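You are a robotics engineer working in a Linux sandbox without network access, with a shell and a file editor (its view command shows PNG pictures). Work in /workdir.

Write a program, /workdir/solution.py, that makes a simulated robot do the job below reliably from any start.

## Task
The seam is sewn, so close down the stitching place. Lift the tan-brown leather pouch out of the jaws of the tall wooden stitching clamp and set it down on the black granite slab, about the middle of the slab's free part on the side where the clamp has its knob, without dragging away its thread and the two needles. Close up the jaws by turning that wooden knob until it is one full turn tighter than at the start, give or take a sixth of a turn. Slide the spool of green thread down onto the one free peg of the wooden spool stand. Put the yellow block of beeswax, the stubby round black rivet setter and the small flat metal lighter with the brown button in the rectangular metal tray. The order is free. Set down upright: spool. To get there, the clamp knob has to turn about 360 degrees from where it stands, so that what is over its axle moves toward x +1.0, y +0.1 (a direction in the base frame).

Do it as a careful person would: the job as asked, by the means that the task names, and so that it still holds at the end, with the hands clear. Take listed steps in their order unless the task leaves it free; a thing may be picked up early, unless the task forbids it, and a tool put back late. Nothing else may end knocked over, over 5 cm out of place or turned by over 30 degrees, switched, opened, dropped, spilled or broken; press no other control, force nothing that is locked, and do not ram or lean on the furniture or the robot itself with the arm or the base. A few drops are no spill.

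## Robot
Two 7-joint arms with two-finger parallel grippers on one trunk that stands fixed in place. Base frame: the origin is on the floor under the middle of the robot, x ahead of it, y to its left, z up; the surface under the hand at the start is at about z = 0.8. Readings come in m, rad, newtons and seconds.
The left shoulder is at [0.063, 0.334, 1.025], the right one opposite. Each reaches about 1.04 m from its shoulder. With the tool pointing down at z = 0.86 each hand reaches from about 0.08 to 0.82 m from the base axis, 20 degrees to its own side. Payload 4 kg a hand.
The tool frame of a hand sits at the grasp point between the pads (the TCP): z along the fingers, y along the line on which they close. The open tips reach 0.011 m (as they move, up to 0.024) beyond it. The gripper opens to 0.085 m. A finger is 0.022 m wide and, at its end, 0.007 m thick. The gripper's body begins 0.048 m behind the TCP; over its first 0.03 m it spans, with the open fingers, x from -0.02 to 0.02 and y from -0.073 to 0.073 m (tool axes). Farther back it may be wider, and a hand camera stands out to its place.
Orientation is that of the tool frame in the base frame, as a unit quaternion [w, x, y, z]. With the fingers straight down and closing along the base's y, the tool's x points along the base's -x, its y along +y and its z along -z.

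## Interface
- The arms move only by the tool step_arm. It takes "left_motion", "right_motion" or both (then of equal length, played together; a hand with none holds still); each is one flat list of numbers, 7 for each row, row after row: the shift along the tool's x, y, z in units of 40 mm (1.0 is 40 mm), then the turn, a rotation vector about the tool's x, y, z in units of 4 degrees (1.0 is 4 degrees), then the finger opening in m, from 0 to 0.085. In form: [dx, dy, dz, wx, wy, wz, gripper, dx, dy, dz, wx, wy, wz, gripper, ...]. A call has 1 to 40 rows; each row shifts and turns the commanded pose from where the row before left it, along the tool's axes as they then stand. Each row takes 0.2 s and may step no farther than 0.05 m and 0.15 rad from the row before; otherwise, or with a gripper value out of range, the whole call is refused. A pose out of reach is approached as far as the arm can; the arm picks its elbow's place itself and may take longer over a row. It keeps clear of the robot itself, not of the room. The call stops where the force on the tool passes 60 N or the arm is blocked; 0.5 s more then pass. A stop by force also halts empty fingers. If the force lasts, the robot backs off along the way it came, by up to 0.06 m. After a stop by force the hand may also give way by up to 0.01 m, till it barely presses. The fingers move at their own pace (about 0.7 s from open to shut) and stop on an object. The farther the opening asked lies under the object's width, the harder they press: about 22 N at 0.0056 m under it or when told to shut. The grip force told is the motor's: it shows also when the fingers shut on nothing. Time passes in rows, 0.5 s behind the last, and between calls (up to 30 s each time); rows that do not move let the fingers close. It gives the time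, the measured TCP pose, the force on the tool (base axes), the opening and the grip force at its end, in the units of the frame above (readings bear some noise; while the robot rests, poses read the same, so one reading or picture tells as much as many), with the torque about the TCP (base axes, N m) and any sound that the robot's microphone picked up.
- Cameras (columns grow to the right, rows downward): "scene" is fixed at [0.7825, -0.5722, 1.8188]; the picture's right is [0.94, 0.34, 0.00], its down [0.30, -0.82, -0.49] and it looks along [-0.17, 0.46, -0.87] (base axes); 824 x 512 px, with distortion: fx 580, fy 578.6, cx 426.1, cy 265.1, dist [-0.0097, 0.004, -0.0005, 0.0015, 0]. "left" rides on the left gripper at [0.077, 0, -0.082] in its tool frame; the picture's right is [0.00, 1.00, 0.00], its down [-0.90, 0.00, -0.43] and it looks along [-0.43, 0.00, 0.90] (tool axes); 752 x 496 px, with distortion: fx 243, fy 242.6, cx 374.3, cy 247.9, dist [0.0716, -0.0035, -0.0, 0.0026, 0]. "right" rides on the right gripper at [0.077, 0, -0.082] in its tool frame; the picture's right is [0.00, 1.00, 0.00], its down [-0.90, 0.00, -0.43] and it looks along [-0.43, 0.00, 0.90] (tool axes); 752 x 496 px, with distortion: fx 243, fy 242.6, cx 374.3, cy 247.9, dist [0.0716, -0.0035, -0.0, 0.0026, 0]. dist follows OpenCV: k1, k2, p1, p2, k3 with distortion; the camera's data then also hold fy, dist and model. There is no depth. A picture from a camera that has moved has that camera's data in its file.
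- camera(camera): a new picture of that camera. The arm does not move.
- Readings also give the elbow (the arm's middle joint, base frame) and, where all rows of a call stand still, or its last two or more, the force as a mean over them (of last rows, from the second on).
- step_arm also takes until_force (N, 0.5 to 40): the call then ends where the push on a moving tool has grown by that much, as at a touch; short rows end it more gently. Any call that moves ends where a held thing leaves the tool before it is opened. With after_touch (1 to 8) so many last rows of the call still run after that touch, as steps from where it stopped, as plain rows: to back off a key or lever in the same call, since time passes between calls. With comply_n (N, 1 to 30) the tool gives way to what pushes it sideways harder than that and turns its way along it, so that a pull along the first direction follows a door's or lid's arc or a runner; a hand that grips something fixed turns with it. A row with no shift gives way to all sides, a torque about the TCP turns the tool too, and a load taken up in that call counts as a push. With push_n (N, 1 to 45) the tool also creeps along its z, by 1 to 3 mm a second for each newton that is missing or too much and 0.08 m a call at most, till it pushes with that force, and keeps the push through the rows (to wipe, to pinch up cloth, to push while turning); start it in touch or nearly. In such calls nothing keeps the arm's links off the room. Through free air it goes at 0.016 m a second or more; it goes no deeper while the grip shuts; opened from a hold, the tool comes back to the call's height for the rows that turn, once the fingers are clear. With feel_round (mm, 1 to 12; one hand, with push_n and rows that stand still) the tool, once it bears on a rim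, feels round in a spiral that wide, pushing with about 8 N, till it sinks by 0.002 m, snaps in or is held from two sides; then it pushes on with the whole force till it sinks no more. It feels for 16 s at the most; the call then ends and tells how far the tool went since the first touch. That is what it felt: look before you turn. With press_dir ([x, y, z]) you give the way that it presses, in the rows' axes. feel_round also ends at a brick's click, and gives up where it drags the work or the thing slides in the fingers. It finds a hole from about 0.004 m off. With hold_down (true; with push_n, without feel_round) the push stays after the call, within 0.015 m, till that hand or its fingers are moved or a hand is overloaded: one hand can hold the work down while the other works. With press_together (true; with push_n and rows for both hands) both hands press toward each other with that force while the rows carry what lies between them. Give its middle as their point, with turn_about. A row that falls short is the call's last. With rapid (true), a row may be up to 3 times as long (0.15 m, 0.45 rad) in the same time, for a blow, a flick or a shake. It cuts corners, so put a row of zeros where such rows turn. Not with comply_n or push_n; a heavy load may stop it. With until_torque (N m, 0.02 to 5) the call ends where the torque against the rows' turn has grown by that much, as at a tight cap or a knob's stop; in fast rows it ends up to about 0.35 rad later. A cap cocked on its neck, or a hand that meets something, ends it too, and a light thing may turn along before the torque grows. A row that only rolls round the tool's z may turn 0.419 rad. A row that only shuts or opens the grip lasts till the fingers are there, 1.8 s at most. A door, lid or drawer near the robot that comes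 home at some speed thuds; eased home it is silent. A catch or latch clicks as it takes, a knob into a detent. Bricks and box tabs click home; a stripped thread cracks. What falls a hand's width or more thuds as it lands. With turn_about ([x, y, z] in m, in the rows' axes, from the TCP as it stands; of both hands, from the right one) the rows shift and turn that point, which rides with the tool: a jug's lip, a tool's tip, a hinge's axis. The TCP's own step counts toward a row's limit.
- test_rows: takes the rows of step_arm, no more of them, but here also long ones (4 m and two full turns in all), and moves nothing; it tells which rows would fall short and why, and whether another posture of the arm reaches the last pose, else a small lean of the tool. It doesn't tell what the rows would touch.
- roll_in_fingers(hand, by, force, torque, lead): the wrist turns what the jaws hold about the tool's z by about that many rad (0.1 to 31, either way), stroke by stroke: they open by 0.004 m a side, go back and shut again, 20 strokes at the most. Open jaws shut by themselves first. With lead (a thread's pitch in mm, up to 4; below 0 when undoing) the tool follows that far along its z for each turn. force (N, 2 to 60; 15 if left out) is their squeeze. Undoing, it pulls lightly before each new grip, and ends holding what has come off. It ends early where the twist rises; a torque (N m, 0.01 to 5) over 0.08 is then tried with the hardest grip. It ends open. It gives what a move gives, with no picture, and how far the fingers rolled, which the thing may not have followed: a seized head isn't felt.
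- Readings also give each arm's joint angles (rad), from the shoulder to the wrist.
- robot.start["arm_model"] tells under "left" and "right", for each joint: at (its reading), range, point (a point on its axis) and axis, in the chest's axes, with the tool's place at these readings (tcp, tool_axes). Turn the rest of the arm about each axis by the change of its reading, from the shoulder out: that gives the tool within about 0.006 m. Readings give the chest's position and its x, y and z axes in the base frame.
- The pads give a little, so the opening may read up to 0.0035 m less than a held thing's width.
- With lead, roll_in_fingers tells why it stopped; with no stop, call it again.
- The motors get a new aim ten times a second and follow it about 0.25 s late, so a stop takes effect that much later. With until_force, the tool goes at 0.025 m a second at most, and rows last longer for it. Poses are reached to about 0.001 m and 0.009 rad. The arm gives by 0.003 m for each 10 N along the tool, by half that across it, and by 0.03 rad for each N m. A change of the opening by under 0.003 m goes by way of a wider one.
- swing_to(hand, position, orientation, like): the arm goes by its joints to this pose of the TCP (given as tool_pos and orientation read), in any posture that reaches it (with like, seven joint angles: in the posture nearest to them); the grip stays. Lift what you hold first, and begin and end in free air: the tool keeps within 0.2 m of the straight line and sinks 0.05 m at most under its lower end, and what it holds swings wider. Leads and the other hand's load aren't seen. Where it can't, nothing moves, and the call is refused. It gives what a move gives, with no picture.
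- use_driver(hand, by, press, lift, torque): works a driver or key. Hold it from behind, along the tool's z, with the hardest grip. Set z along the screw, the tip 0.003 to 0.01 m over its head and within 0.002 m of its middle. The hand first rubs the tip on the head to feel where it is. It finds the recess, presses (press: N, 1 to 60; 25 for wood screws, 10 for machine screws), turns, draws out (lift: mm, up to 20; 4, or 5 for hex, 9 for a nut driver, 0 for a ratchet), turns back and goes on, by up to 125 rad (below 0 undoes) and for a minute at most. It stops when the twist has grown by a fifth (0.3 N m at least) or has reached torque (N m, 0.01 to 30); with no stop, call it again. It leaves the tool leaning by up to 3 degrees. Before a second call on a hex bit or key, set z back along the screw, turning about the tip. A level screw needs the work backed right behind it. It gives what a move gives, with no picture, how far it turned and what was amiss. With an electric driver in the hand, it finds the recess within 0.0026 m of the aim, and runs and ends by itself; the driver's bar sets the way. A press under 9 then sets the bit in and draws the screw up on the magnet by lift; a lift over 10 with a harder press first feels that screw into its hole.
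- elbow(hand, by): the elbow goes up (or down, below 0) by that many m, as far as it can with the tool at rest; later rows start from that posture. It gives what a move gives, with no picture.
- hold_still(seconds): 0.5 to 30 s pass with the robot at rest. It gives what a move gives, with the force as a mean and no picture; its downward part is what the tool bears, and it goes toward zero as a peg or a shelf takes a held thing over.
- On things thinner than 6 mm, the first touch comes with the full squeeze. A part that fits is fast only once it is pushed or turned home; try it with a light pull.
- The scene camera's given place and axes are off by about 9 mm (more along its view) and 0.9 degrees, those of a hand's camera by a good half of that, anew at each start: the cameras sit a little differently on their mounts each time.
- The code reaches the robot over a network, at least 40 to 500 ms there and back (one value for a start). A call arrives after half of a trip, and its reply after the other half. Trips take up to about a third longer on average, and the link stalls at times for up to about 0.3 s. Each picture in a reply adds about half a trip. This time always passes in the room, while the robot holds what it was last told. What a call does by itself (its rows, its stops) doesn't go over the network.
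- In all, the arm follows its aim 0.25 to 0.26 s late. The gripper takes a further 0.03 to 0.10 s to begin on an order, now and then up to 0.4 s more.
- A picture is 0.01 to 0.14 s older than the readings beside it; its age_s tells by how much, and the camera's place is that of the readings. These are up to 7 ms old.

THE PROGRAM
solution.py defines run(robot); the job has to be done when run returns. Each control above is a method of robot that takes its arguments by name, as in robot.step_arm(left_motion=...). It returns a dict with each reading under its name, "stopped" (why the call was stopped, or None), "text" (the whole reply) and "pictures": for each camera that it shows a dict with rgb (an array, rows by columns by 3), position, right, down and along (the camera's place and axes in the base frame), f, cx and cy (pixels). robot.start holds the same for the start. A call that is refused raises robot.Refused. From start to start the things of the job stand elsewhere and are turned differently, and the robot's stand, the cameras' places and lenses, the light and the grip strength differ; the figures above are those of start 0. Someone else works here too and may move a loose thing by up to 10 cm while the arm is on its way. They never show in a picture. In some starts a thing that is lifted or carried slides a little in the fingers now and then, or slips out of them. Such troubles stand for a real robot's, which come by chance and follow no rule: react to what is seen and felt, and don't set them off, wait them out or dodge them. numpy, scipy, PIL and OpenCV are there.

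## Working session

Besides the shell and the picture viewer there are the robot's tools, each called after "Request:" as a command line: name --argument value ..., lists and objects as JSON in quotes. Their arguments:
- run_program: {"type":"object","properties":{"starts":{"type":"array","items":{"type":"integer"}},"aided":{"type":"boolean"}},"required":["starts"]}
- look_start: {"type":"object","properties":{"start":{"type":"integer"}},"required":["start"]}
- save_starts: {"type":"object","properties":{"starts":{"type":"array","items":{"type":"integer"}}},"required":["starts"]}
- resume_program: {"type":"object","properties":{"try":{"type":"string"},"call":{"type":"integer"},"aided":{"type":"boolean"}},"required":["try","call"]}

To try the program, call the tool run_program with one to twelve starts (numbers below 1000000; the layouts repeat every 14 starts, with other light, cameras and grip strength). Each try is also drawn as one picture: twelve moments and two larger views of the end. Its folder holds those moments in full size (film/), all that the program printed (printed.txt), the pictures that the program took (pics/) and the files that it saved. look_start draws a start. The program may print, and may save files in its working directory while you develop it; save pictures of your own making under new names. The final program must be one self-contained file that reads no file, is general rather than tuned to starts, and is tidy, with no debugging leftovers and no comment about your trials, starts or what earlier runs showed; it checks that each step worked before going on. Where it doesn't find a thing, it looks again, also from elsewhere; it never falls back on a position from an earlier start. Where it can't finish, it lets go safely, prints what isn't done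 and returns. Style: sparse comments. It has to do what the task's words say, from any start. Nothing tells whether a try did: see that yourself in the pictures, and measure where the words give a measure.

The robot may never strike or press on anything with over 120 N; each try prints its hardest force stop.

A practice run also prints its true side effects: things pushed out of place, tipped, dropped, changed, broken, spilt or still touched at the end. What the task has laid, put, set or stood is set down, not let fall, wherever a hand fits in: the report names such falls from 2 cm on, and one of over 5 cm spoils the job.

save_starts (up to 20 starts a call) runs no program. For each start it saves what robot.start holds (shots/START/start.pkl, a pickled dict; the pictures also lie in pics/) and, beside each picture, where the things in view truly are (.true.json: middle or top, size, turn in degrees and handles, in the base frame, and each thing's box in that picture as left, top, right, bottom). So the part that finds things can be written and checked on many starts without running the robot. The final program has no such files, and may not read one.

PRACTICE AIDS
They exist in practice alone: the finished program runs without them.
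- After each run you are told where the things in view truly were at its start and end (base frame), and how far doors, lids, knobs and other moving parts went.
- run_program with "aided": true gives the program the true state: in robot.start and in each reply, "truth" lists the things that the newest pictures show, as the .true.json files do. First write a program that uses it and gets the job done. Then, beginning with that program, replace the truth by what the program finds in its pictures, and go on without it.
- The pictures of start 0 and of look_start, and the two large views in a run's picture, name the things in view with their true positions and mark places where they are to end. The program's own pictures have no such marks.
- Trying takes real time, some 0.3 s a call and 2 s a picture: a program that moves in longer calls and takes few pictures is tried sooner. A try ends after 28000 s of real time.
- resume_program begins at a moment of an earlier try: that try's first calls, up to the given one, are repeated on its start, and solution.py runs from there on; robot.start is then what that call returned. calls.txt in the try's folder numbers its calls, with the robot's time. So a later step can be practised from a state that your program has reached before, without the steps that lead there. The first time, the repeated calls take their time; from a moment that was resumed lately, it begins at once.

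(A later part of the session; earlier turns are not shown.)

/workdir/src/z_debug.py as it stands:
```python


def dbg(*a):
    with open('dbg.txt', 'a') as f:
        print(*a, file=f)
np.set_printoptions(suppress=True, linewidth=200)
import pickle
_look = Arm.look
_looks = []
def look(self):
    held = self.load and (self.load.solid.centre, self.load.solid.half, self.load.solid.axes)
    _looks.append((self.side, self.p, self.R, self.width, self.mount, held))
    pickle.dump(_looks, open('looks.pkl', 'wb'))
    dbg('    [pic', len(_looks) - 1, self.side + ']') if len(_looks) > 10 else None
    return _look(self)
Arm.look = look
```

```bash
cd /workdir; ls; ls src runs | head -100; wc -l src/*.py; cat build.sh
```

```text
__pycache__
build.sh
pics
runs
shots
solution.py
src
start0
tmp
runs:
002_start3
003_start3
004_start3
005_start0
006_start0
006_start4
007_start1
007_start10
007_start11
007_start12
007_start13
007_start2
007_start3
007_start5
007_start6
007_start7
007_start8
007_start9
008_start3
009_start14
009_start17
009_start25
010_start28
010_start29
010_start30
010_start32
010_start34
010_start36
010_start37
010_start39
011_start42
011_start43
011_start44
011_start45
011_start47
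011_start48
011_start49
011_start51
011_start52
011_start53
011_start54
011_start55
012_start45
013_start1
013_start12
013_start45
013_start5
013_start6
013_start9
014_start0
014_start11
014_start2
014_start6
014_start9

src:
10_geom.py
20_arm.py
30_view.py
35_calib.py
40_match.py
45_looks.py
50_bench.py
60_hands.py
70_job.py
e1.py
e2.py
e3.py
e4.py
x_base.py
x_vis.py
z_debug.py
z_drop.py
  116 src/10_geom.py
  157 src/20_arm.py
   89 src/30_view.py
   39 src/35_calib.py
  121 src/40_match.py
   75 src/45_looks.py
  164 src/50_bench.py
  326 src/60_hands.py
  327 src/70_job.py
   23 src/e1.py
   41 src/e2.py
   40 src/e3.py
   38 src/e4.py
   94 src/x_base.py
   55 src/x_vis.py
   16 src/z_debug.py
   25 src/z_drop.py
 1746 total
#!/bin/bash
# build.sh [final]
cd /workdir
if [ "$1" = final ]; then cat src/[1-9]*.py | grep -v '# DEBUG' > solution.py; else cat src/[1-9]*.py | sed 's/print(\(.*\)  # DEBUG$/dbg(\1  # DEBUG/' > solution.py; cat src/z_debug.py >> solution.py; fi
python -m py_compile solution.py && wc -l solution.py
```

```bash
cd /workdir; cat src/10_geom.py src/20_arm.py
```

```text
"""Close down a leather stitching place with a two-armed robot."""
import contextlib
import copy
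import functools
import itertools
from collections import namedtuple

import cv2
import numpy as np
from scipy.optimize import least_squares, minimize
from scipy.spatial.transform import Rotation

UP = np.array([0.0, 0.0, 1.0])
DEG = np.pi / 180
OPEN = 0.085
BEND = 10 * DEG
CAMERA = np.array([0.077, 0.0, -0.082])


class Trouble(Exception):
    """A step did not work out; it may be tried again."""


class NoWay(Trouble):
    """No route was found, and nothing has moved."""


def unit(v):
    v = np.asarray(v, float)
    return v / np.linalg.norm(v)


def rot(v):
    return cv2.Rodrigues(np.asarray(v, float))[0]


def rotvec(R):
    return Rotation.from_matrix(R).as_rotvec()


def heading(angle):
    return np.array([np.cos(angle), np.sin(angle), 0.0])


def bearing(v):
    return np.arctan2(v[1], v[0])


def wrap(angle, period=2 * np.pi):
    return (angle + period / 2) % period - period / 2


def at_height(p, z):
    return np.array([p[0], p[1], z], float)


def apart(p, q):
    return np.hypot(p[0] - q[0], p[1] - q[1])


def frame(z, x):
    z = unit(z)
    x = unit(np.asarray(x, float) - np.dot(x, z) * z)
    return np.column_stack([x, np.cross(z, x), z])


def downward(yaw, tilt=0.0):
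    """Tool pointing down, its camera on the side of yaw and its tips tilted that way."""
    return frame(heading(yaw) * np.sin(tilt) - UP * np.cos(tilt), heading(yaw))


class Solid:
    """A box in the room."""

    def __init__(self, centre, size, axes):
        self.centre, self.half, self.axes = np.array(centre, float), np.array(size) / 2, axes

    @property
    def yaw(self):
        return bearing(self.axes[:, 0])

    @property
    def top(self):
        return self.centre[2] + self.half[2]

    @property
    def bottom(self):
        return self.centre[2] - self.half[2]

    def distance(self, points):
        d = abs((points - self.centre) @ self.axes) - self.half
        return np.linalg.norm(np.maximum(d, 0), axis=-1) + np.minimum(d.max(-1), 0)

    def hit(self, origin, rays):
        enter, leave = 0, np.inf
        for axis, half in zip(self.axes.T, self.half):
            slope = rays @ axis + 1e-9
            middle, span = (self.centre - origin) @ axis / slope, half / abs(slope)
            enter, leave = np.maximum(enter, middle - span), np.minimum(leave, middle + span)
        return enter < leave

    def part(self, offset, size):
        return Solid(self.centre + self.axes @ offset, size, self.axes)

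    def corners(self):
        return self.centre + np.array(list(itertools.product((-1, 0, 1), repeat=3))) * self.half @ self.axes.T

    def seen_from(self, p, R):
        """The same box in the frame at this pose."""
        return Solid((self.centre - p) @ R, self.half * 2, R.T @ self.axes)

    def carried_by(self, p, R):
        """Where a box that is given in the frame at this pose is in the room."""
        return Solid(p + R @ self.centre, self.half * 2, R @ self.axes)


def tip_reach(opening):
    """How far the finger tips stand beyond the TCP."""
    return np.interp(opening, [0, 0.025, 0.045, 0.065, OPEN], [0.024, 0.0238, 0.022, 0.018, 0.011])


@functools.lru_cache(None)
def hand_spheres(opening):
    """Points of the pads and spheres round the rest of the hand: x, y, z in the tool frame and a radius."""
    y, tip = opening / 2, tip_reach(opening)
    half = [(x, y + t, tip - d, 0) for x in (-0.011, 0, 0.011) for t in (0, 0.0075) for d in (0, 0.012, 0.024, 0.036)]
    half += [(x, y + 0.013, tip - d, 0) for x in (-0.0075, 0, 0.0075) for d in (0.005, 0.016, 0.028)]
    half += [(0, y + 0.014, tip - 0.05, 0.014), (0, 0.048 + 0.12 * opening, -0.068, 0.016), (0.077, 0.015, -0.1, 0.03)]
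    middle = [(0, 0, -z, r) for z, r in ((0.085, 0.04), (0.14, 0.045), (0.2, 0.05), (0.26, 0.055), (0.31, 0.065))]
    return np.array(half + [(x, -y, z, r) for x, y, z, r in half] + middle)


class Arm:
    def __init__(self, robot, side):
        self.robot, self.side = robot, side
        self.sign = 1 if side == "left" else -1
        model = robot.start["arm_model"][side]
        points = np.array(model["point"])
        self.shoulder = points[1] + robot.start["chest position"]
        self.upper, self.fore, self.hand = (
            np.linalg.norm(a - b) for a, b in ((points[1], points[3]), (points[3], points[5]), (points[5], model["tcp"])))
        yaw = self.sign * 25 * DEG
        self.home = at_height(self.shoulder + heading(yaw) * 0.34, 1.18), downward(yaw)
        self.easy_joints = [float(yaw * np.sign(model["axis"][0][2])), 0.1, 0, 1.4, 0, 1.65, 0]
        self.mount = np.zeros(6)
        self.read(robot.start)
        self.aim = self.p, self.R
        self.grip = OPEN
        self.load = None

    def read(self, reply):
        key = self.side + "_"
        w, x, y, z = reply[key + "orientation"]
        self.p, self.R = np.array(reply[key + "tool_pos"]), Rotation.from_quat([x, y, z, w]).as_matrix()
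        self.force, self.width = np.array(reply[key + "force"]), reply[key + "width"]
        self.elbow, self.joints = np.array(reply[key + "elbow"]), np.array(reply[key + "joint angles"])
        return reply["stopped"]

    def twist(self, p, R):
        """The tool's lean from straight down, its roll away from the arm's own bearing, and that bearing."""
        axis = np.cross(R[:, 2], UP)
        lean = axis * np.arctan2(np.linalg.norm(axis), -R[2, 2]) / (np.linalg.norm(axis) + 1e-12)
        out = bearing(p - R[:, 2] * self.hand - self.shoulder)
        return lean, wrap(bearing(rot(-lean) @ R[:, 0]) - out), out

    def posture(self, p, R):
        """Wrist and highest elbow for a tool pose, or None where it is out of reach."""
        wrist = p - R[:, 2] * self.hand
        d = np.linalg.norm(wrist - self.shoulder)
        if not 0.26 < d < self.upper + self.fore - 0.012 or apart(wrist, self.shoulder) < 0.13:
            return None
        line = (wrist - self.shoulder) / d
        along = (d * d + self.upper ** 2 - self.fore ** 2) / (2 * d)
        elbow = self.shoulder + line * along + unit(UP - line * line[2]) * np.sqrt(self.upper ** 2 - along ** 2)
        bent = unit(wrist - elbow) @ R[:, 2] < np.cos(1.98)
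        return None if bent or abs(self.twist(p, R)[1]) > 135 * DEG else (wrist, elbow)

    def room(self, p, R, solids, level, opening=None, load=None):
        """The least distance of the arm and its load from the solids; negative if it does not fit or reach."""
        posture = self.posture(p, R)
        if posture is None:
            return -1.0
        spheres = hand_spheres(round(self.width if opening is None else opening, 3))
        if load is not None:
            spheres = np.r_[spheres, np.c_[load, np.zeros(len(load))]]
        points = np.r_[p + spheres[:, :3] @ R.T, np.linspace(*posture, 4)[1:]]
        radii = np.r_[spheres[:, 3], [0.06] * 3]
        gaps = [(solid.distance(points) - radii).min() for solid in solids]
        return min(gaps + [(points[:, 2] - radii - level)[radii > 0].min()])

    def way(self, poses, step=0.035):
        """Close poses along straight lines from the present aim, with the wrist never rolling round the back."""
        way, (p0, R0) = [], self.aim
        for p, R in poses:
            ends = [np.r_[lean, roll + out] for lean, roll, out in (self.twist(p0, R0), self.twist(p, R))]
            n = int(np.ceil(max(np.linalg.norm(p - p0), np.linalg.norm(ends[1] - ends[0]) * 0.32) / step - 0.01))
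            for t in np.linspace(0, 1, n + 1)[1:]:
                turn = ends[0] + (ends[1] - ends[0]) * t
                way.append((p0 + (p - p0) * t, rot(turn[:3]) @ downward(turn[3])))
            way += way[-1:] if n else []  # a pause, so that the corner is not cut
            p0, R0 = p, R
        return way or poses[-1:]

    def path(self, poses, step=0.04, turn=0.12, rest=0, **options):
        """Move through the poses; tells whether a touch that was asked for ended the move."""
        rows = []
        p0, R0 = self.aim
        for p, R in poses:
            w = rotvec(R0.T @ R)
            n = int(np.ceil(max(1, np.linalg.norm(p - p0) / step, np.linalg.norm(w) / turn)))
            for i in range(n):
                shift = (R0 @ rot(w * i / n)).T @ (p - p0) / n
                rows.append(np.r_[shift / 0.04, w / n / (4 * DEG), self.grip])
            p0, R0 = p, R
        rows += [np.r_[np.zeros(6), self.grip]] * rest
        self.aim = p0, R0
        for i in range(0, len(rows), 40):
            motion = {self.side + "_motion": np.ravel(rows[i:i + 40]).tolist()}
            stopped = self.read(self.robot.step_arm(**motion, **options))
            if stopped or np.linalg.norm(self.p - p0) > 0.02 and i + 40 >= len(rows):
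                self.aim = self.p, self.R
                if options and stopped and "left the tool" not in stopped:
                    return True
                raise Trouble(f"the {self.side} arm stopped: {stopped or 'it fell short'}")
        return False

    def move(self, p, R=None, **options):
        return self.path([(np.array(p, float), self.aim[1] if R is None else R)], **options)

    def shift(self, by, **options):
        return self.move(self.aim[0] + by, **options)

    def feel(self, by, force=4):
        """A slow move that ends at a touch."""
        return self.shift(by, step=0.003, until_force=force)

    def trim(self, p, R):
        """Take out what is left between the measured pose and this one."""
        for _ in range(3):
            off, askew = p - self.p, rotvec(R @ self.R.T)
            if np.linalg.norm(off) > 0.025 or np.linalg.norm(askew) > 0.1:
                raise Trouble(f"the {self.side} hand did not get to its place")
            if np.linalg.norm(askew) < 0.012:
                if np.linalg.norm(off) < 0.0008:
                    return
                askew = np.zeros(3)
            self.move(self.aim[0] + off, rot(askew) @ self.aim[1], rest=2)

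    def fingers(self, opening):
        self.grip = float(np.clip(opening, 0, OPEN))
        self.path([self.aim])

    def unwind(self):
        """Swing home, into a posture with the elbow up and the joints far from their ends."""
        p, R = self.home
        if np.linalg.norm(self.p - p) > 0.02 or abs(self.joints - self.easy_joints).max() > 0.5:
            x, y, z, w = Rotation.from_matrix(R).as_quat().tolist()
            self.read(self.robot.swing_to(hand=self.side, position=p.tolist(), orientation=[w, x, y, z], like=self.easy_joints))
            self.aim = self.p, self.R

    def raise_elbow(self):
        posture = self.posture(*self.aim)
        if posture and self.elbow[2] < posture[1][2] - 0.08:
            self.read(self.robot.elbow(hand=self.side, by=0.3))

    def look(self):
        view = View(self.robot.camera(camera=self.side)["pictures"][self.side], (self.p, self.R), self.width, self.mount)
        if self.load is None:
            return view
        held = self.load.solid.carried_by(self.p, self.R)
        return view.without([held.part(np.zeros(3), held.half * 2 + 0.006)])
```

```bash
cd /workdir; cat src/60_hands.py
```

```text
# Ahead of the shoulder, outward of it, height, yaw outward and tilt.
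SURVEY = [(0.32, 0.10, 1.22, 0, 28), (0.28, 0.02, 1.14, 50, 3), (0.42, -0.08, 1.13, -10, 52), (0.32, -0.22, 1.15, -75, 10),
          (0.38, -0.26, 1.24, -10, 30)]
SECOND_SURVEY = [(0.42, 0.02, 1.2, 20, 35), (0.22, -0.1, 1.16, -20, 15), (0.34, 0.12, 1.16, 40, 30), (0.42, -0.2, 1.2, -35, 40)]

Grasp = namedtuple("Grasp", "arm p R opening width")
# What a hand holds: its name, its box in the tool frame, its width between the pads and a pose in which to put it down safely.
Load = namedtuple("Load", "name solid width haven")


def hand_for(held, centre, axes):
    """The tool pose that brings a held box to this place."""
    R = axes @ held.axes.T
    return centre - R @ held.centre, R


class Hands:
    """Moving about the bench, looking, and taking hold of loose things."""

    def __init__(self, robot):
        self.robot = robot
        self.arms = Arm(robot, "left"), Arm(robot, "right")
        self.bench = Bench()
        self.overview, self.tried = [], []

    def room(self, arm, p, R, solids=None, **hand):
        return arm.room(p, R, self.bench.solids() if solids is None else solids, self.bench.level, **hand)

    def nearest(self, point):
        return sorted(self.arms, key=lambda arm: apart(arm.shoulder, point))

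    def route(self, arm, p, R, solids):
        """The lowest and shortest way that keeps clear of the solids; only right above its ends may it come as near as they are."""
        (p0, R0), load = arm.aim, arm.load.solid.corners() if arm.load else None
        ends = [(q, max(self.room(arm, q, axes, solids, load=load), -0.02) - 0.002) for q, axes in ((p0, R0), (p, R))]
        low = self.bench.level + 0.085 if apart(p, p0) > 0.1 else 0
        inmost = min([p0[0], p[0]] + [solid.centre[0] for solid in self.bench.solids()]) if arm.load else 0.25
        vias = [None] + [np.array([x, y, 0]) for x in np.arange(inmost, 0.8, 0.06) for y in np.linspace(p0[1], p[1], 7)]

        def cost(option):
            rise, via = option
            return 5 * rise + (apart(p0, p) if via is None else apart(p0, via) + apart(via, p) + 0.01)

        def clear(q, axes):
            return self.room(arm, q, axes, solids, load=load) >= min([0.015] + [room + apart(q, end) / 2 for end, room in ends])

        for rise, via in sorted(itertools.product((0, 0.03, 0.07, 0.15, 0.28), vias), key=cost):
            z0, z1 = (max(q[2], max(low, min(p0[2], p[2])) + rise) for q in (p0, p))
            poses = [(at_height(p0, z0), R0), (at_height(p, z1), R), (p, R)]
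            if via is not None:
                turning = arm.way(poses[1:2])
                poses.insert(1, (at_height(via, (z0 + z1) / 2), turning[len(turning) // 2 - 1][1]))
            if all(clear(*pose) for step in (0.06, 0.008) for pose in arm.way(poses, step)[::-1]):
                return arm.way(poses)
        print('  noway', arm.side, p0, [np.round(np.array(x) / DEG) for x in arm.twist(p0, R0)], p, [np.round(np.array(x) / DEG) for x in arm.twist(p, R)], ends, np.round([self.room(arm, *pose, solids, load=load) for pose in arm.way([(p, R)])], 3))  # DEBUG
        raise NoWay(f"no clear way for the {arm.side} arm")

    def travel(self, arm, p, R):
        """Go to a pose, with the other arm out of the way."""
        other = self.arms[arm is self.arms[0]]
        if np.linalg.norm(other.p - other.home[0]) > 0.03 and p is not arm.home[0]:
            self.park(other)
        solids = self.bench.solids() + [Solid(other.p + UP * 0.15, (0.2, 0.2, 0.36), np.eye(3))]
        arm.path(self.route(arm, p, R, solids), rest=2)
        self.check_hold(arm)

    def park(self, arm):
        if np.linalg.norm(arm.p - arm.home[0]) > 0.02:
            try:
                self.travel(arm, *arm.home)
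            except Trouble:
                arm.shift(unit(at_height(arm.shoulder - arm.p, 0)) * 0.08 + UP * 0.1)
        arm.unwind()

    def survey(self, places):
        """Pictures of the whole bench from both hands; the first ones also tell how the cameras sit."""
        views, levels = [], []
        for arm in self.arms:
            if self.bench.level is None:
                arm.unwind()
            else:
                self.park(arm)
        for arm in self.arms:
            arm.grip, own = OPEN, []
            for x, y, z, yaw, tilt in places:
                pose = at_height(arm.shoulder + [x, y * arm.sign, 0], z), downward(yaw * DEG * arm.sign, tilt * DEG)
                arm.path(arm.way([pose]), rest=3)
                own.append(arm.look())
            arm.path(arm.way([arm.home]))
            if self.bench.level is None:
                arm.mount, level = calibrate(own)
                levels.append(level)
            views += own
        if levels:
            self.bench.level = np.mean(levels)
        self.overview = views
        return views

    def locate(self, *wanted):
        """Survey the bench, from further places if need be, until these parts of it are known; gives the pictures."""
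        views = []
        for places in (SURVEY, SECOND_SURVEY, None):
            missing = [name for name in wanted if getattr(self.bench, name) is None]
            if not missing:
                return views
            if places is None:
                raise Trouble(f"the {missing[0]} is nowhere to be seen")
            views += self.survey(places)
            self.bench.fill_in(views)

    def lookouts(self, point, height, arms, R):
        for back, extra, arm in itertools.product((0, 0.04, 0.1), (0, 0.03, 0.07), arms):
            out = bearing(point - arm.shoulder)
            leans = [downward(out + turn * DEG, tilt * DEG) for tilt in (10, 25, 0, 40) for turn in (0, 45, -45, 90, -90)]
            for axes in ([] if R is None else [R]) + leans:
                p = point + UP * (height + extra) - heading(out) * back - axes @ CAMERA
                if self.room(arm, p, axes) > 0.015:
                    yield arm, p, axes

    def look_at(self, point, height, arm=None, R=None):
        """A picture from about straight above a point."""
        for arm, p, axes in itertools.islice(self.lookouts(point, height, [arm] if arm else self.nearest(point), R), 8):
            with contextlib.suppress(NoWay):
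                self.travel(arm, p, axes)
                return arm.look()
        raise Trouble("no place to look from")

    def seek(self, name):
        """Look for a loose thing near where it was, then all over the bench."""
        bench = self.bench
        near = bench.loose.pop(name, None)
        if near and bench.find_loose(name, [self.look_at(near.centre, 0.3)], near.centre, 0.22):
            return
        for places in (SURVEY, SECOND_SURVEY):
            if bench.find_loose(name, self.survey(places)):
                return
            bench.fallen.add(name)
        raise Trouble(f"the {name} is nowhere to be seen")

    def grasps(self, name, arms):
        """The grasps of a loose thing that are within reach and clear of its neighbours, the best first."""
        solid, rest, solids = self.bench.loose[name], self.bench.rests[name], self.bench.solids(but=name)
        options = []
        for arm, grip, flip in itertools.product(arms, rest.grips, (0, 180)):
            for tilt in np.array(grip.tilts) * DEG:
                R = downward(solid.yaw + (grip.turn + flip) * DEG, tilt)
                lowest = solid.bottom + max(0.0025, rest.size[2] - 0.034) + 0.011 * np.sin(abs(tilt))
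                depth = (solid.centre[2] - lowest) / -R[2, 2] - tip_reach(grip.width)
                p = solid.centre + solid.axes @ [grip.along, grip.across, 0] + R[:, 2] * depth
                tries = sum(key == (name, arm) and np.trace(R.T @ before) > 2.95 for key, before in self.tried)
                cost = grip.cost + 2.9 * abs(tilt) + abs(arm.twist(p, R)[1]) / 2 + apart(p, arm.shoulder) + 2 * tries
                for spare in (0.016, 0.011, 0.007):
                    room = min(self.room(arm, p + UP * up, R, solids, opening=grip.width + spare) for up in (0, 0.02, 0.065))
                    if room > 0.002:
                        options.append((cost - 400 * min(room, spare / 2), Grasp(arm, p, R, grip.width + spare, grip.width)))
        return [grasp for _, grasp in sorted(options, key=lambda option: option[0])]

    def held_box(self, name, p, R):
        """A loose thing in the frame of a hand at this pose, with its z the way that is to end up."""
        held = self.bench.loose[name].seen_from(p, R)
        if self.bench.rests[name] is TOPPLED:
            return Solid(held.centre, held.half[::-1] * 2, rot([0, -90 * DEG, 0]) @ held.axes)
        return held

    def choose(self, name, places, arms):
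        """The best grasp for which one of the places, each a function of arm, held box and width, has a pose to put the thing down in."""
        grasps = self.grasps(name, arms)
        return next((g for place in places for g in grasps if place(g.arm, self.held_box(name, g.p, g.R), g.width)), None)

    def pick(self, name, *places):
        """Look closely, take hold and lift; gives the arm that holds the thing."""
        bench = self.bench
        if name not in bench.loose:
            self.seek(name)
        for _ in range(7):
            grasp, before = self.choose(name, places, self.arms), bench.loose[name].centre
            view = self.look_at(before, 0.17, grasp and grasp.arm, grasp.R if grasp and bench.rests[name] is not TOPPLED else None)
            if bench.slab.distance(before) < 0.05 and bench.floor_at(before) == bench.level:
                bench.refine_slab(view)
            if bench.tray and bench.tray.distance(before) < 0.03:
                bench.find_tray([view], 0.03)
            if not bench.find_loose(name, [view], before, 0.11):
                self.seek(name)
            elif apart(bench.loose[name].centre, before) < 0.015:
                for other, solid in list(bench.loose.items()):
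                    if other != name and apart(solid.centre, before) < 0.16:
                        bench.find_loose(other, [view], solid.centre, 0.11)
                grasp = grasp and self.choose(name, places, [grasp.arm]) or self.choose(name, places, self.arms)
                if grasp is None:
                    self.make_way(name)
                elif self.take(name, grasp):
                    return grasp.arm
        raise Trouble(f"no hold on the {name}")

    def spare_pose(self, arm, held, width):
        """A bare spot of the bench within easy reach of both arms."""
        bench, solids = self.bench, self.bench.solids()
        middle = np.array([0.42, 0, bench.level])
        spots = [middle + [x, y, 0] for x in np.arange(-0.12, 0.19, 0.03) for y in np.arange(-0.3, 0.31, 0.03)]
        around = np.array([heading(k * 45 * DEG) * r for k in range(8) for r in (0.02, 0.05)])
        for spot in sorted(spots, key=lambda spot: apart(spot, middle)):
            if min(solid.distance(spot) for solid in solids) > 0.06 and all(bare(*tone) for tone in tones_at(self.overview, spot + around)):
                poses = [hand_for(held, spot + UP * held.half[2], rot(UP * turn * DEG)) for turn in range(0, 360, 30)]
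                poses = [(p, R) for p, R in poses if min(self.room(arm, p + UP * up, R, opening=width + 0.01) for up in (0, 0.06)) > 0.01]
                if poses:
                    return min(poses, key=lambda pose: abs(arm.twist(*pose)[1]))
        return None

    def fetch(self, name, *places):
        """Pick a thing up so that it can go to one of the places; if need be, it changes hands by way of the bench."""
        for _ in range(3):
            arm = self.pick(name, *places, self.spare_pose)
            load = arm.load
            if any(place(arm, load.solid, load.width) for place in places):
                return arm
            print('  relay', name)  # DEBUG
            arm.load = load._replace(haven=self.spare_pose(arm, load.solid, load.width) or load.haven)
            self.put_down(arm)
        raise Trouble(f"no hand can bring the {name} to its place")

    def put_down(self, arm):
        p, R = arm.load.haven
        if apart(arm.p, p) > 0.01:
            self.travel(arm, p + UP * 0.04, R)
        arm.feel(-UP * (arm.p[2] - p[2] + 0.006), 3)
        self.let_go(arm)

    def let_go(self, arm):
        """Open the hand, and note where to look for what it held."""
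        bench, name, held = self.bench, arm.load.name, arm.load.solid.carried_by(arm.p, arm.R)
        rest = bench.rests[name] = RESTS[name][0]
        bench.loose[name] = standing(Match(1, held.centre, held.yaw), rest.size, bench.floor_at(held.centre))
        self.release(arm, 0.008, 0.06)

    def take(self, name, grasp):
        bench, arm = self.bench, grasp.arm
        solid, rest = bench.loose[name], bench.rests[name]
        over = min(rest.size[2], 0.034) + 0.012
        self.tried.append(((name, arm), grasp.R))
        print('  take', name, arm.side, grasp.p.round(4), np.round(arm.twist(grasp.p, grasp.R)[0] / DEG), round(arm.twist(grasp.p, grasp.R)[1] / DEG), grasp.opening)  # DEBUG
        arm.fingers(grasp.opening)
        self.travel(arm, grasp.p + UP * over, grasp.R)
        arm.trim(grasp.p + UP * over, grasp.R)
        top = at_height(solid.centre, solid.bottom + rest.plane)
        pattern = rest.pattern if solid.bottom < bench.level + 0.005 else rest.pattern.outlined()
        match = pattern.find([arm.look().without(bench.hiding(name, solid.bottom))], top, 0.012, solid.yaw, 0.2)[0]
        print('  again', round(match.score, 2), (match.p - top).round(4), round((match.angle - solid.yaw) / DEG))  # DEBUG
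        if rest is not TOPPLED and (match.score < 0.5 * rest.least or apart(match.p, top) > 0.008):
            return False
        touched = arm.feel(-UP * over)
        if touched: print('  touched', (arm.p - grasp.p).round(4), arm.force)  # DEBUG
        if not touched or arm.p[2] < grasp.p[2] + 0.004:
            if touched:
                arm.shift(UP * 0.002)
            arm.fingers(0)
            print('  grip', touched, (arm.p - grasp.p).round(4), arm.width, arm.force)  # DEBUG
            if 0.7 * grasp.width < arm.width < grasp.width + 0.004:
                p = arm.p + grasp.R[:, 1] * ((grasp.p - arm.p) @ grasp.R[:, 1])
                arm.load = Load(name, self.held_box(name, p, grasp.R), arm.width, (p, grasp.R))
                del bench.loose[name]
                bench.stowed.pop(name, None)
                arm.shift(UP * 0.04, step=0.012)
                self.check_hold(arm)
                return True
            arm.fingers(grasp.opening)
        arm.shift(UP * over, step=0.01)
        return False

    @staticmethod
    def holds(arm):
        return arm.width > max(0.5 * arm.load.width, arm.load.width - 0.008)

    def check_hold(self, arm):
        if arm.load and not self.holds(arm):
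            raise Trouble(f"the {arm.load.name} slipped out")

    def lower(self, arm, p, R, over, shifts, slack):
        """Feel the load down to a pose, and try beside it where it meets something early; gives the height that is left."""
        tried = []

        def probe(shift):
            start = p + shift + UP * over
            arm.path([(at_height(arm.aim[0], max(start[2], arm.aim[0][2])), arm.aim[1]), (start, R)], step=0.012, rest=2)
            arm.trim(start, R)
            touched = arm.feel(-UP * (over + 0.007), 3)
            print('  down', touched, (arm.p - p).round(4), arm.width, arm.force)  # DEBUG
            self.check_hold(arm)
            return arm.p[2] - p[2] if touched else -1

        for shift in [np.zeros(3)] + shifts:
            tried.append((probe(shift), shift))
            if tried[-1][0] < slack:
                return tried[-1][0]
        return probe(min(tried, key=lambda t: t[0])[1])

    def release(self, arm, spare, rise):
        arm.fingers(arm.width + spare)
        arm.load = None
        arm.shift(UP * rise, step=0.01)

    def make_way(self, name):
        """Roll the setter off the slab's side with the shut finger tips, so that a finger fits in between."""
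        bench, solid = self.bench, self.bench.loose[name]
        if name != "setter" or not 0.005 < bench.slab.distance(at_height(solid.centre, bench.level + 0.01)) < 0.035:
            raise Trouble(f"no room to grip the {name}")
        away = max((solid.axes[:, 1] * side for side in (1, -1)), key=lambda d: bench.slab.distance(solid.centre + d * 0.01))
        lead = np.clip(bench.slab.distance(solid.centre) - 0.016, -0.002, 0.005)
        top = solid.centre - solid.axes[:, 0] * 0.009 + UP * solid.half[2] - away * lead
        for tilt, flip, arm in itertools.product((8, 15, 22, 32), (0, np.pi), self.nearest(top)):
            R = downward(solid.yaw + flip, tilt * DEG)
            p = top - R @ [-0.011, 0, tip_reach(0)]
            if min(self.room(arm, p + UP * up, R, bench.solids(but=name), opening=0) for up in (0, 0.03, 0.065)) > 0.002:
                arm.fingers(0)
                self.travel(arm, p + UP * 0.025, R)
                arm.trim(p + UP * 0.025, R)
                if arm.feel(-UP * 0.029, 3) and abs(arm.p[2] - p[2]) < 0.005:
                    print('  roll', arm.side, tilt, (arm.p - p).round(4), arm.force)  # DEBUG
                    pressed = arm.p - UP * 0.0012
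                    arm.path([(pressed, R), (pressed + away * 2 * (lead + 0.006), R)], step=0.002, rest=1)
                    print('  rolled', (arm.p - p).round(4), arm.force)  # DEBUG
                    arm.shift(UP * 0.004, step=0.001)
                arm.shift(UP * 0.03)
                return arm.fingers(0.04)
        raise Trouble(f"the {name} is out of reach")
```

```bash
cd /workdir; cat src/70_job.py; cat src/z_debug.py src/z_drop.py
```

```text
TURN = 360 * DEG
POUCH = (0.108, 0.012, 0.052)


class Job(Hands):
    def __init__(self, robot):
        super().__init__(robot)
        self.pouch_out = False
        self.turned, self.stroke, self.phase = 0.0, 0.0, None

    def look_round(self):
        views = self.locate("slab", "clamp")
        for name in ("setter", "lighter", "wax", "spool"):
            self.bench.find_loose(name, views)
        bench = self.bench  # DEBUG
        print('level', bench.level, 'knob', bench.clamp.centre.round(4), round(bench.clamp.yaw / DEG, 1), 'peg', bench.stand and bench.peg(bench.free_peg).round(4), 'tray', bench.tray and bench.tray.centre.round(4))  # DEBUG

    def pouch_goal(self):
        """The middle of the slab's free part beside the knob."""
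        slab, clamp = self.bench.slab, self.bench.clamp
        axes = rot(UP * (clamp.yaw + wrap(slab.yaw - clamp.yaw, np.pi)))
        knob = (clamp.centre - slab.centre) @ axes
        return slab.centre + axes @ [0.04, (knob[1] - slab.half[1]) / 2 - 0.004, slab.half[2]]

    def pouch_plan(self, pouch, arms):
        """A grasp of the pouch's free end from which it can be lifted out and leant down on the slab."""
        solids, goal = self.bench.solids(), self.pouch_goal()
        p = pouch.centre + pouch.axes @ [-0.042, 0.0003, 0.014]
        for lean, pitch, swing, arm in itertools.product((45, 38), (42, 36, 30), (0, -15, 15), arms):
            R = downward(pouch.yaw - BEND, (90 - pitch) * DEG)
            axes = rot(UP * swing * DEG) @ pouch.axes
            leant = axes @ rot([lean * DEG, 0, 0])
            down = hand_for(pouch.seen_from(p, R), goal + axes[:, 1] * 0.016 + leant[:, 2] * pouch.half[2], leant)
            above = [(p - R[:, 2] * 0.06, R), (p + UP * 0.065, R), (p + UP * 0.065 - pouch.axes[:, 1] * 0.1, R)]
            if all(arm.posture(*pose) for pose in above) and self.room(arm, *down, solids, opening=0.004) > 0.003:
                print('  pouch plan', arm.side, lean, pitch, swing)  # DEBUG
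                return arm, p, R, down
        raise Trouble("the pouch is out of reach")

    def see_pouch(self, arm, pouch, p, R):
        """Look at the pouch's face and along its upper edge; tells whether it is in the jaws, and corrects its place."""
        across = pouch.axes[:, 1]
        self.travel(arm, p - R[:, 2] * 0.07 - across * 0.06, rot(UP * 28 * DEG) @ R)
        views = [arm.look()]
        face = views[0].tone_at([pouch.centre + pouch.axes @ [x, -0.003, z] for x in (-0.04, -0.03) for z in (0, 0.01)])
        print('  face', face.round(2))  # DEBUG
        if not tanned(*face):
            return False
        arm.move(p - R[:, 2] * 0.06, R, rest=3)
        bend = pouch.centre + pouch.axes @ [-0.015, -0.0045, 0.026]
        match = SEAM.scan(views + [arm.look()], bend, np.eye(3), 0.006, [pouch.yaw], 0.0005)[0]
        print('  seam', round(match.score, 2), ((match.p - bend) @ pouch.axes).round(4))  # DEBUG
        if match.score > 0.85:
            pouch.centre += across * ((match.p - bend) @ across)
        return True

    def lift_pouch(self):
        """From the jaws to the slab; tells whether the pouch was in the jaws."""
        clamp = self.bench.clamp
        ahead, across = clamp.axes[:, 0], clamp.axes[:, 1]
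        pouch = clamp.part((0.1473, 0.0345, 0.18), POUCH)
        arm, p, R, _ = self.pouch_plan(pouch, self.nearest(clamp.centre - across * 0.1))
        arm.fingers(0.04)
        if not self.see_pouch(arm, pouch, p, R):
            self.bench.find_clamp(self.survey(SURVEY))
            return False
        arm, p, R, down = self.pouch_plan(pouch, [arm])
        arm.fingers(0.028)
        arm.move(p - R[:, 2] * 0.045, R, rest=2)
        arm.trim(p - R[:, 2] * 0.045, R)
        if arm.feel(R[:, 2] * 0.045):
            arm.shift(-R[:, 2] * 0.04, step=0.01)
            raise Trouble("the fingers met something on their way to the pouch")
        arm.fingers(0.012)
        arm.fingers(0)
        print('  pouch grip', arm.width, arm.force)  # DEBUG
        if not 0.0015 < arm.width < 0.009:
            arm.fingers(0.028)
            arm.shift(-R[:, 2] * 0.05, step=0.01)
            raise Trouble("no hold on the pouch")
        arm.load = Load("pouch", pouch.seen_from(p, R), arm.width, (p, R))
        if arm.feel(UP * 0.06, 15):
            raise Trouble("the pouch sticks in the jaws")
        self.check_hold(arm)
        arm.load = arm.load._replace(haven=down)
        self.pouch_out = True
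        arm.shift(ahead * 0.02, step=0.01)
        arm.shift(-across * 0.1, step=0.012)
        self.check_hold(arm)
        arm.path(arm.way([(down[0] + UP * 0.04, down[1])]), step=0.015, turn=0.08, rest=2)
        self.check_hold(arm)
        t = arm.feel(-UP * 0.05, 3)
        print('  pouch down', t, (arm.p - down[0]).round(4), arm.width)  # DEBUG
        arm.fingers(0.016)
        arm.load = None
        arm.shift(-ahead * 0.02 - across * 0.03, step=0.004)
        arm.shift(UP * 0.08 - across * 0.02)
        arm.fingers(OPEN)
        return True

    def slab_pose(self, arm, held, width):
        """The flat pouch at its place on the slab, lying along the clamp."""
        centre, solids = self.pouch_goal() + UP * held.half[2], self.bench.solids(but="pouch")
        for turn in (0, 180, 25, 205, -25, 155):
            p, R = hand_for(held, centre, rot(UP * turn * DEG) @ self.bench.clamp.axes)
            if min(self.room(arm, p + UP * up, R, solids, opening=width + 0.01) for up in (0.005, 0.06)) > 0.002:
                return p, R
        return None

    def lay_pouch(self):
        """Lift the pouch out and lay it down; if it has fallen or lies off its place, pick it up again."""
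        bench = self.bench
        laid = not self.pouch_out and self.lift_pouch()
        bench.fallen.add("pouch")
        bench.loose["pouch"] = Solid(self.pouch_goal(), POUCH, np.eye(3))
        for _ in range(3):
            self.seek("pouch")
            self.pouch_out = True
            if laid and apart(bench.loose["pouch"].centre, self.pouch_goal()) < 0.03:
                return
            arm = self.fetch("pouch", self.slab_pose)
            arm.load = arm.load._replace(haven=self.slab_pose(arm, arm.load.solid, arm.load.width))
            self.put_down(arm)
            laid = True
        raise Trouble("the pouch does not stay at its place")

    def knob_pose(self, angle, back=0.0):
        """The hand on the knob's star, slanting down at it so as to clear the bench, and turned with it."""
        knob, axle = self.bench.clamp.centre, self.bench.clamp.axes[:, 1]
        R = rot(axle * angle) @ frame(rot(axle * -30 * DEG) @ (axle * np.cos(18 * DEG) - UP * np.sin(18 * DEG)), UP)
        return knob + axle * (0.002 - back) - R[:, 2] * 0.017, R

    def read_knob(self, arm, reach):
        """See the star's place and phase, and count how far it has turned since it was last seen."""
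        clamp = self.bench.clamp
        face = clamp.centre - clamp.axes[:, 1] * 0.0135
        match = STAR.find([arm.look()], face, reach, axes=np.column_stack([clamp.axes[:, 0], UP, -clamp.axes[:, 1]]))[0]
        print('  star', round(match.score, 2), ((match.p - face) @ clamp.axes).round(4), round(match.angle / DEG, 1), round(self.turned / DEG), arm.joints.round(1), arm.elbow[2])  # DEBUG
        if match.score < 0.35:
            arm.shift(-clamp.axes[:, 1] * 0.04)
            self.bench.find_clamp(self.survey(SURVEY))
            raise Trouble("the knob's star is not seen")
        if self.phase is not None:
            self.turned += self.stroke + wrap(self.phase - match.angle - self.stroke, STAR.period)
        self.phase, self.stroke = match.angle, 0.0
        return match.p - face

    def turn_knob(self):
        if not self.pouch_out:
            raise Trouble("the pouch is still in the jaws")
        start, axle = -5 * DEG, self.bench.clamp.axes[:, 1]
        arm = next((a for a in self.arms if all(a.posture(*self.knob_pose(start, back)) for back in (0, 0.08))), None)
        if arm is None:
            raise Trouble("the knob is out of reach")
        arm.fingers(OPEN)
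        self.travel(arm, *self.knob_pose(start, 0.075))
        arm.raise_elbow()
        arm.shift(np.zeros(3), rest=2)
        self.bench.clamp.centre += self.read_knob(arm, 0.01)
        for _ in range(20):
            left = TURN - self.turned
            if left < 10 * DEG:
                break
            stroke = min(left + 2 * DEG, 40 * DEG)
            arm.move(*self.knob_pose(start, 0.03), rest=1)
            arm.trim(*self.knob_pose(start, 0.03))
            if arm.feel(axle * 0.03, 5):
                arm.shift(-axle * 0.05)
                raise Trouble("the fingers met something on their way to the knob")
            offset = arm.aim[0] - self.knob_pose(start)[0]
            arm.fingers(0.045)
            w = arm.width  # DEBUG
            if arm.width > 0.05:
                self.stroke = stroke / 2
                poses = [self.knob_pose(start + stroke * t) for t in np.linspace(0, 1, 9)[1:]]
                t = arm.path([(p + offset, R) for p, R in poses], until_torque=1.0)
                print('  stroke', w, arm.width, t, arm.force, arm.joints.round(1))  # DEBUG
            arm.fingers(OPEN)
            arm.path([(arm.aim[0] - axle * 0.035, arm.aim[1]), self.knob_pose(start, 0.05)], rest=2)
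            self.read_knob(arm, 0.004)
        arm.shift(-axle * 0.04)
        self.park(arm)
        if abs(self.turned - TURN) > 30 * DEG:
            raise Trouble(f"the knob has turned {self.turned / DEG:.0f} degrees")

    def peg_pose(self, arm, held, width):
        """The spool on the free peg, with the fingers clear of its neighbours and the camera toward them."""
        bench, solids = self.bench, self.bench.solids(but="spool")
        peg = bench.peg(bench.free_peg)
        row = unit(bench.peg(len(PEGS) - 1 - bench.free_peg) - peg)
        poses = [hand_for(held, peg + UP * 0.0235, rot(UP * turn * DEG)) for turn in range(0, 360, 10)]
        poses = [(p, R) for p, R in poses if R[:, 0] @ row > 0.5 and arm.posture(p + UP * 0.07, R)]
        rooms = [self.room(arm, p, R, solids, opening=width + 0.01) for p, R in poses]
        return max((pose for pose, room in zip(poses, rooms) if room > 0.004), key=lambda pose: -abs(arm.twist(*pose)[1]), default=None)

    def seat_spool(self):
        self.locate("stand")
        bench = self.bench
        if bench.free_peg is None and "spool" in bench.loose:
            bench.stand = None
            raise Trouble("no free peg is seen")
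        if bench.free_peg is None:
            return
        arm = self.fetch("spool", self.peg_pose)
        p, R = self.peg_pose(arm, arm.load.solid, arm.load.width)
        self.travel(arm, p + UP * 0.068, R)
        before = bench.stand.centre.copy()
        if not bench.refine_stand(arm.look()):
            bench.stand = None
            raise Trouble("the spool stand is not where it was")
        print('  stand', (bench.stand.centre - before).round(4), bench.peg(bench.free_peg).round(4), round(arm.twist(p, R)[1] / DEG))  # DEBUG
        x, y = unit(at_height(R[:, 0], 0)), R[:, 1]
        beside = [0.0035 * (x * i + y * j) for i, j in ((1, 0), (-1, 0), (0, 1), (0, -1), (2, 0), (-2, 0), (3, 0), (-3, 0))]
        if not -0.006 < self.lower(arm, p + bench.stand.centre - before, R, 0.056, beside, 0.02) < 0.02:
            arm.shift(UP * (p[2] + 0.068 - arm.p[2]), step=0.01)
            raise Trouble("the spool does not go onto the peg")
        self.release(arm, 0.01, 0.07)
        top = bench.peg(bench.free_peg) + UP * 0.047
        match = FLANGE.find([arm.look()], top, 0.008)[0]
        print('  seated', round(match.score, 2), (match.p - top).round(4))  # DEBUG
        if match.score < 0.4 or apart(match.p, top) > 0.006:
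            bench.stand = None
            raise Trouble("the spool is not seen on its peg")
        bench.free_peg = None

    def tray_pose(self, arm, held, width, least=-0.002):
        """A place in the tray with room for the fingers; the first things go into the corners of one long side."""
        bench, tray = self.bench, self.bench.tray
        spheres = hand_spheres(round(width + 0.004, 3))
        points = np.r_[spheres[spheres[:, 3] == 0, :3], held.corners()]
        spots = np.array(list(itertools.product(np.arange(-22, 23) * 0.002, np.arange(-14, 15) * 0.002, [held.half[2] - 0.011])))
        pull, options = ((1, 1, 0), (-1, 1, 0), (0, 0, 0))[min(len(bench.stowed), 2)], []
        for turn in (0, 90, 180, 270):
            p, R = hand_for(held, np.zeros(3), rot(UP * turn * DEG))
            if width * abs(R[1, 1]) > 0.046:
                continue  # the opening fingers would wedge between the long walls
            room = bench.room_in_tray(spots[:, None] + p + points @ R.T).min(1)
            worth = 20 * np.minimum(room, 0.0035 if any(pull) else 0.008) + spots @ pull + 0.02 * abs(R[0, 1])
            best = worth.argmax()
            pose = tray.centre + tray.axes @ (spots[best] + p), tray.axes @ R
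            solids = [solid for solid in bench.solids() if solid is not tray]
            if all(self.room(arm, pose[0] + UP * up, pose[1], solids, opening=width + 0.006) > 0.003 for up in (0, 0.06)):
                options.append((worth[best] - 0.002 * abs(arm.twist(*pose)[1]), room[best], pose))
        _, room, pose = max(options, key=lambda option: option[0], default=(0, -1, None))
        self.dbg_room = room  # DEBUG
        return pose if room > least else None

    def see_tray(self, arm=None, R=None):
        """Look into the tray, from higher up if it has been moved."""
        bench, found = self.bench, True
        for _ in range(4):
            before = bench.tray.centre
            view = self.look_at(before, 0.16 if found else 0.3, arm, R)
            found = bench.find_tray([view], 0.12)
            if found and apart(before, bench.tray.centre) < 0.02:
                return view
        bench.tray = None
        raise Trouble("the tray is not where it was")

    def stow(self, name):
        self.locate("tray")
        bench = self.bench
        if name not in bench.loose or bench.tray.distance(bench.loose[name].centre) < 0.02:
            if bench.find_stowed(name, self.see_tray()):
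                return
        arm = self.fetch(name, functools.partial(self.tray_pose, least=0.002), self.tray_pose)
        held = arm.load.solid
        self.see_tray(arm, self.tray_pose(arm, held, arm.load.width)[1])
        pose = self.tray_pose(arm, held, arm.load.width)
        if pose is None:
            raise Trouble(f"no place for the {name} in the tray")
        p, R = pose
        print('  spot', ((p + R @ held.centre - bench.tray.centre) @ bench.tray.axes).round(3), round(self.dbg_room, 4), round(wrap(bearing(R[:, 0]) - bench.tray.yaw) / DEG), 'tray', bench.tray.centre.round(4), round(bench.tray.yaw / DEG, 1))  # DEBUG
        self.travel(arm, p + UP * 0.045, R)
        x = unit(at_height(R[:, 0], 0))
        x *= np.sign(x @ (bench.tray.centre - p - R @ held.centre))
        if not -0.006 < self.lower(arm, p, R, 0.04, [x * 0.004, R[:, 1] * 0.004, R[:, 1] * -0.004, x * 0.01], 0.008) < 0.016:
            arm.shift(UP * 0.025)
            raise Trouble(f"the {name} does not go down into the tray")
        laid = held.carried_by(at_height(arm.p, p[2]), R)
        self.release(arm, 0.006, 0.06)
        bench.stowed[name] = laid.seen_from(bench.tray.centre, bench.tray.axes)
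        if not bench.find_stowed(name, self.see_tray(arm, R)):
            raise Trouble(f"the {name} is not seen in the tray")

    def recover(self):
        """Put down what a hand still holds: where it is safe, or else right below."""
        for arm in self.arms:
            if arm.load and self.holds(arm):
                with contextlib.suppress(Trouble, self.robot.Refused):
                    self.put_down(arm)
            if arm.load:
                self.bench.fallen.add(arm.load.name)
                with contextlib.suppress(Trouble, self.robot.Refused):
                    if self.holds(arm):
                        arm.feel(-UP * (arm.p[2] - self.bench.level - 0.015), 3)
                with contextlib.suppress(Trouble, self.robot.Refused):
                    self.let_go(arm)
                arm.load = None

    def attempt(self, label, step, *arguments):
        """Try a step until it has worked, and tell whether it has."""
        for _ in range(4):
            try:
                print('##', label)  # DEBUG
                step(*arguments)
                return True
            except Exception as trouble:
                print(f"While trying to {label}: {trouble}")
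                print('!!', repr(trouble), '' if isinstance(trouble, Trouble) else __import__('traceback').format_exc())  # DEBUG
                self.recover()
        print(f"Not done: {label}")
        return False


def run(robot):
    job = Job(robot)
    if job.attempt("find the clamp and the slab", job.look_round):
        job.attempt("lay the pouch on the slab", job.lay_pouch)
        job.attempt("turn the knob", job.turn_knob)
        job.attempt("put the spool on its peg", job.seat_spool)
        for name in ("wax", "lighter", "setter"):
            job.attempt(f"put the {name} in the tray", job.stow, name)
    else:
        print("Not done: the whole job")
    for arm in job.arms:
        job.attempt(f"draw the {arm.side} hand back", job.park, arm)


def dbg(*a):
    with open('dbg.txt', 'a') as f:
        print(*a, file=f)
np.set_printoptions(suppress=True, linewidth=200)
import pickle
_look = Arm.look
_looks = []
def look(self):
    held = self.load and (self.load.solid.centre, self.load.solid.half, self.load.solid.axes)
    _looks.append((self.side, self.p, self.R, self.width, self.mount, held))
    pickle.dump(_looks, open('looks.pkl', 'wb'))
    dbg('    [pic', len(_looks) - 1, self.side + ']') if len(_looks) > 10 else None
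    return _look(self)
Arm.look = look


import random
_path = Arm.path
_dropped = set()
def path(self, poses, **o):
    if self.load and self.load.name not in _dropped and len(poses) > 4 and not o.get('until_force'):
        _dropped.add(self.load.name)
        k = random.randint(1, len(poses) - 3)
        _path(self, poses[:k])
        p, R = self.aim
        tilt = random.choice((0, 50)) * (self.load.name != 'pouch')
        tilt = 55 if self.load.name == 'spool' else tilt
        dbg('  DROP', self.load.name, p.round(3), tilt)
        rest = poses[k:k + 2]
        if tilt:
            R2 = downward(bearing(R[:, 0]), tilt * DEG)
            if self.posture(p, R2):
                _path(self, [(p, R2)]); rest = [(p, R2)] * 3
        self.grip = 0.08
        _path(self, rest)
        self.fingers(0)
        raise Trouble('the held thing left the tool')
    return _path(self, poses, **o)
Arm.path = path
```

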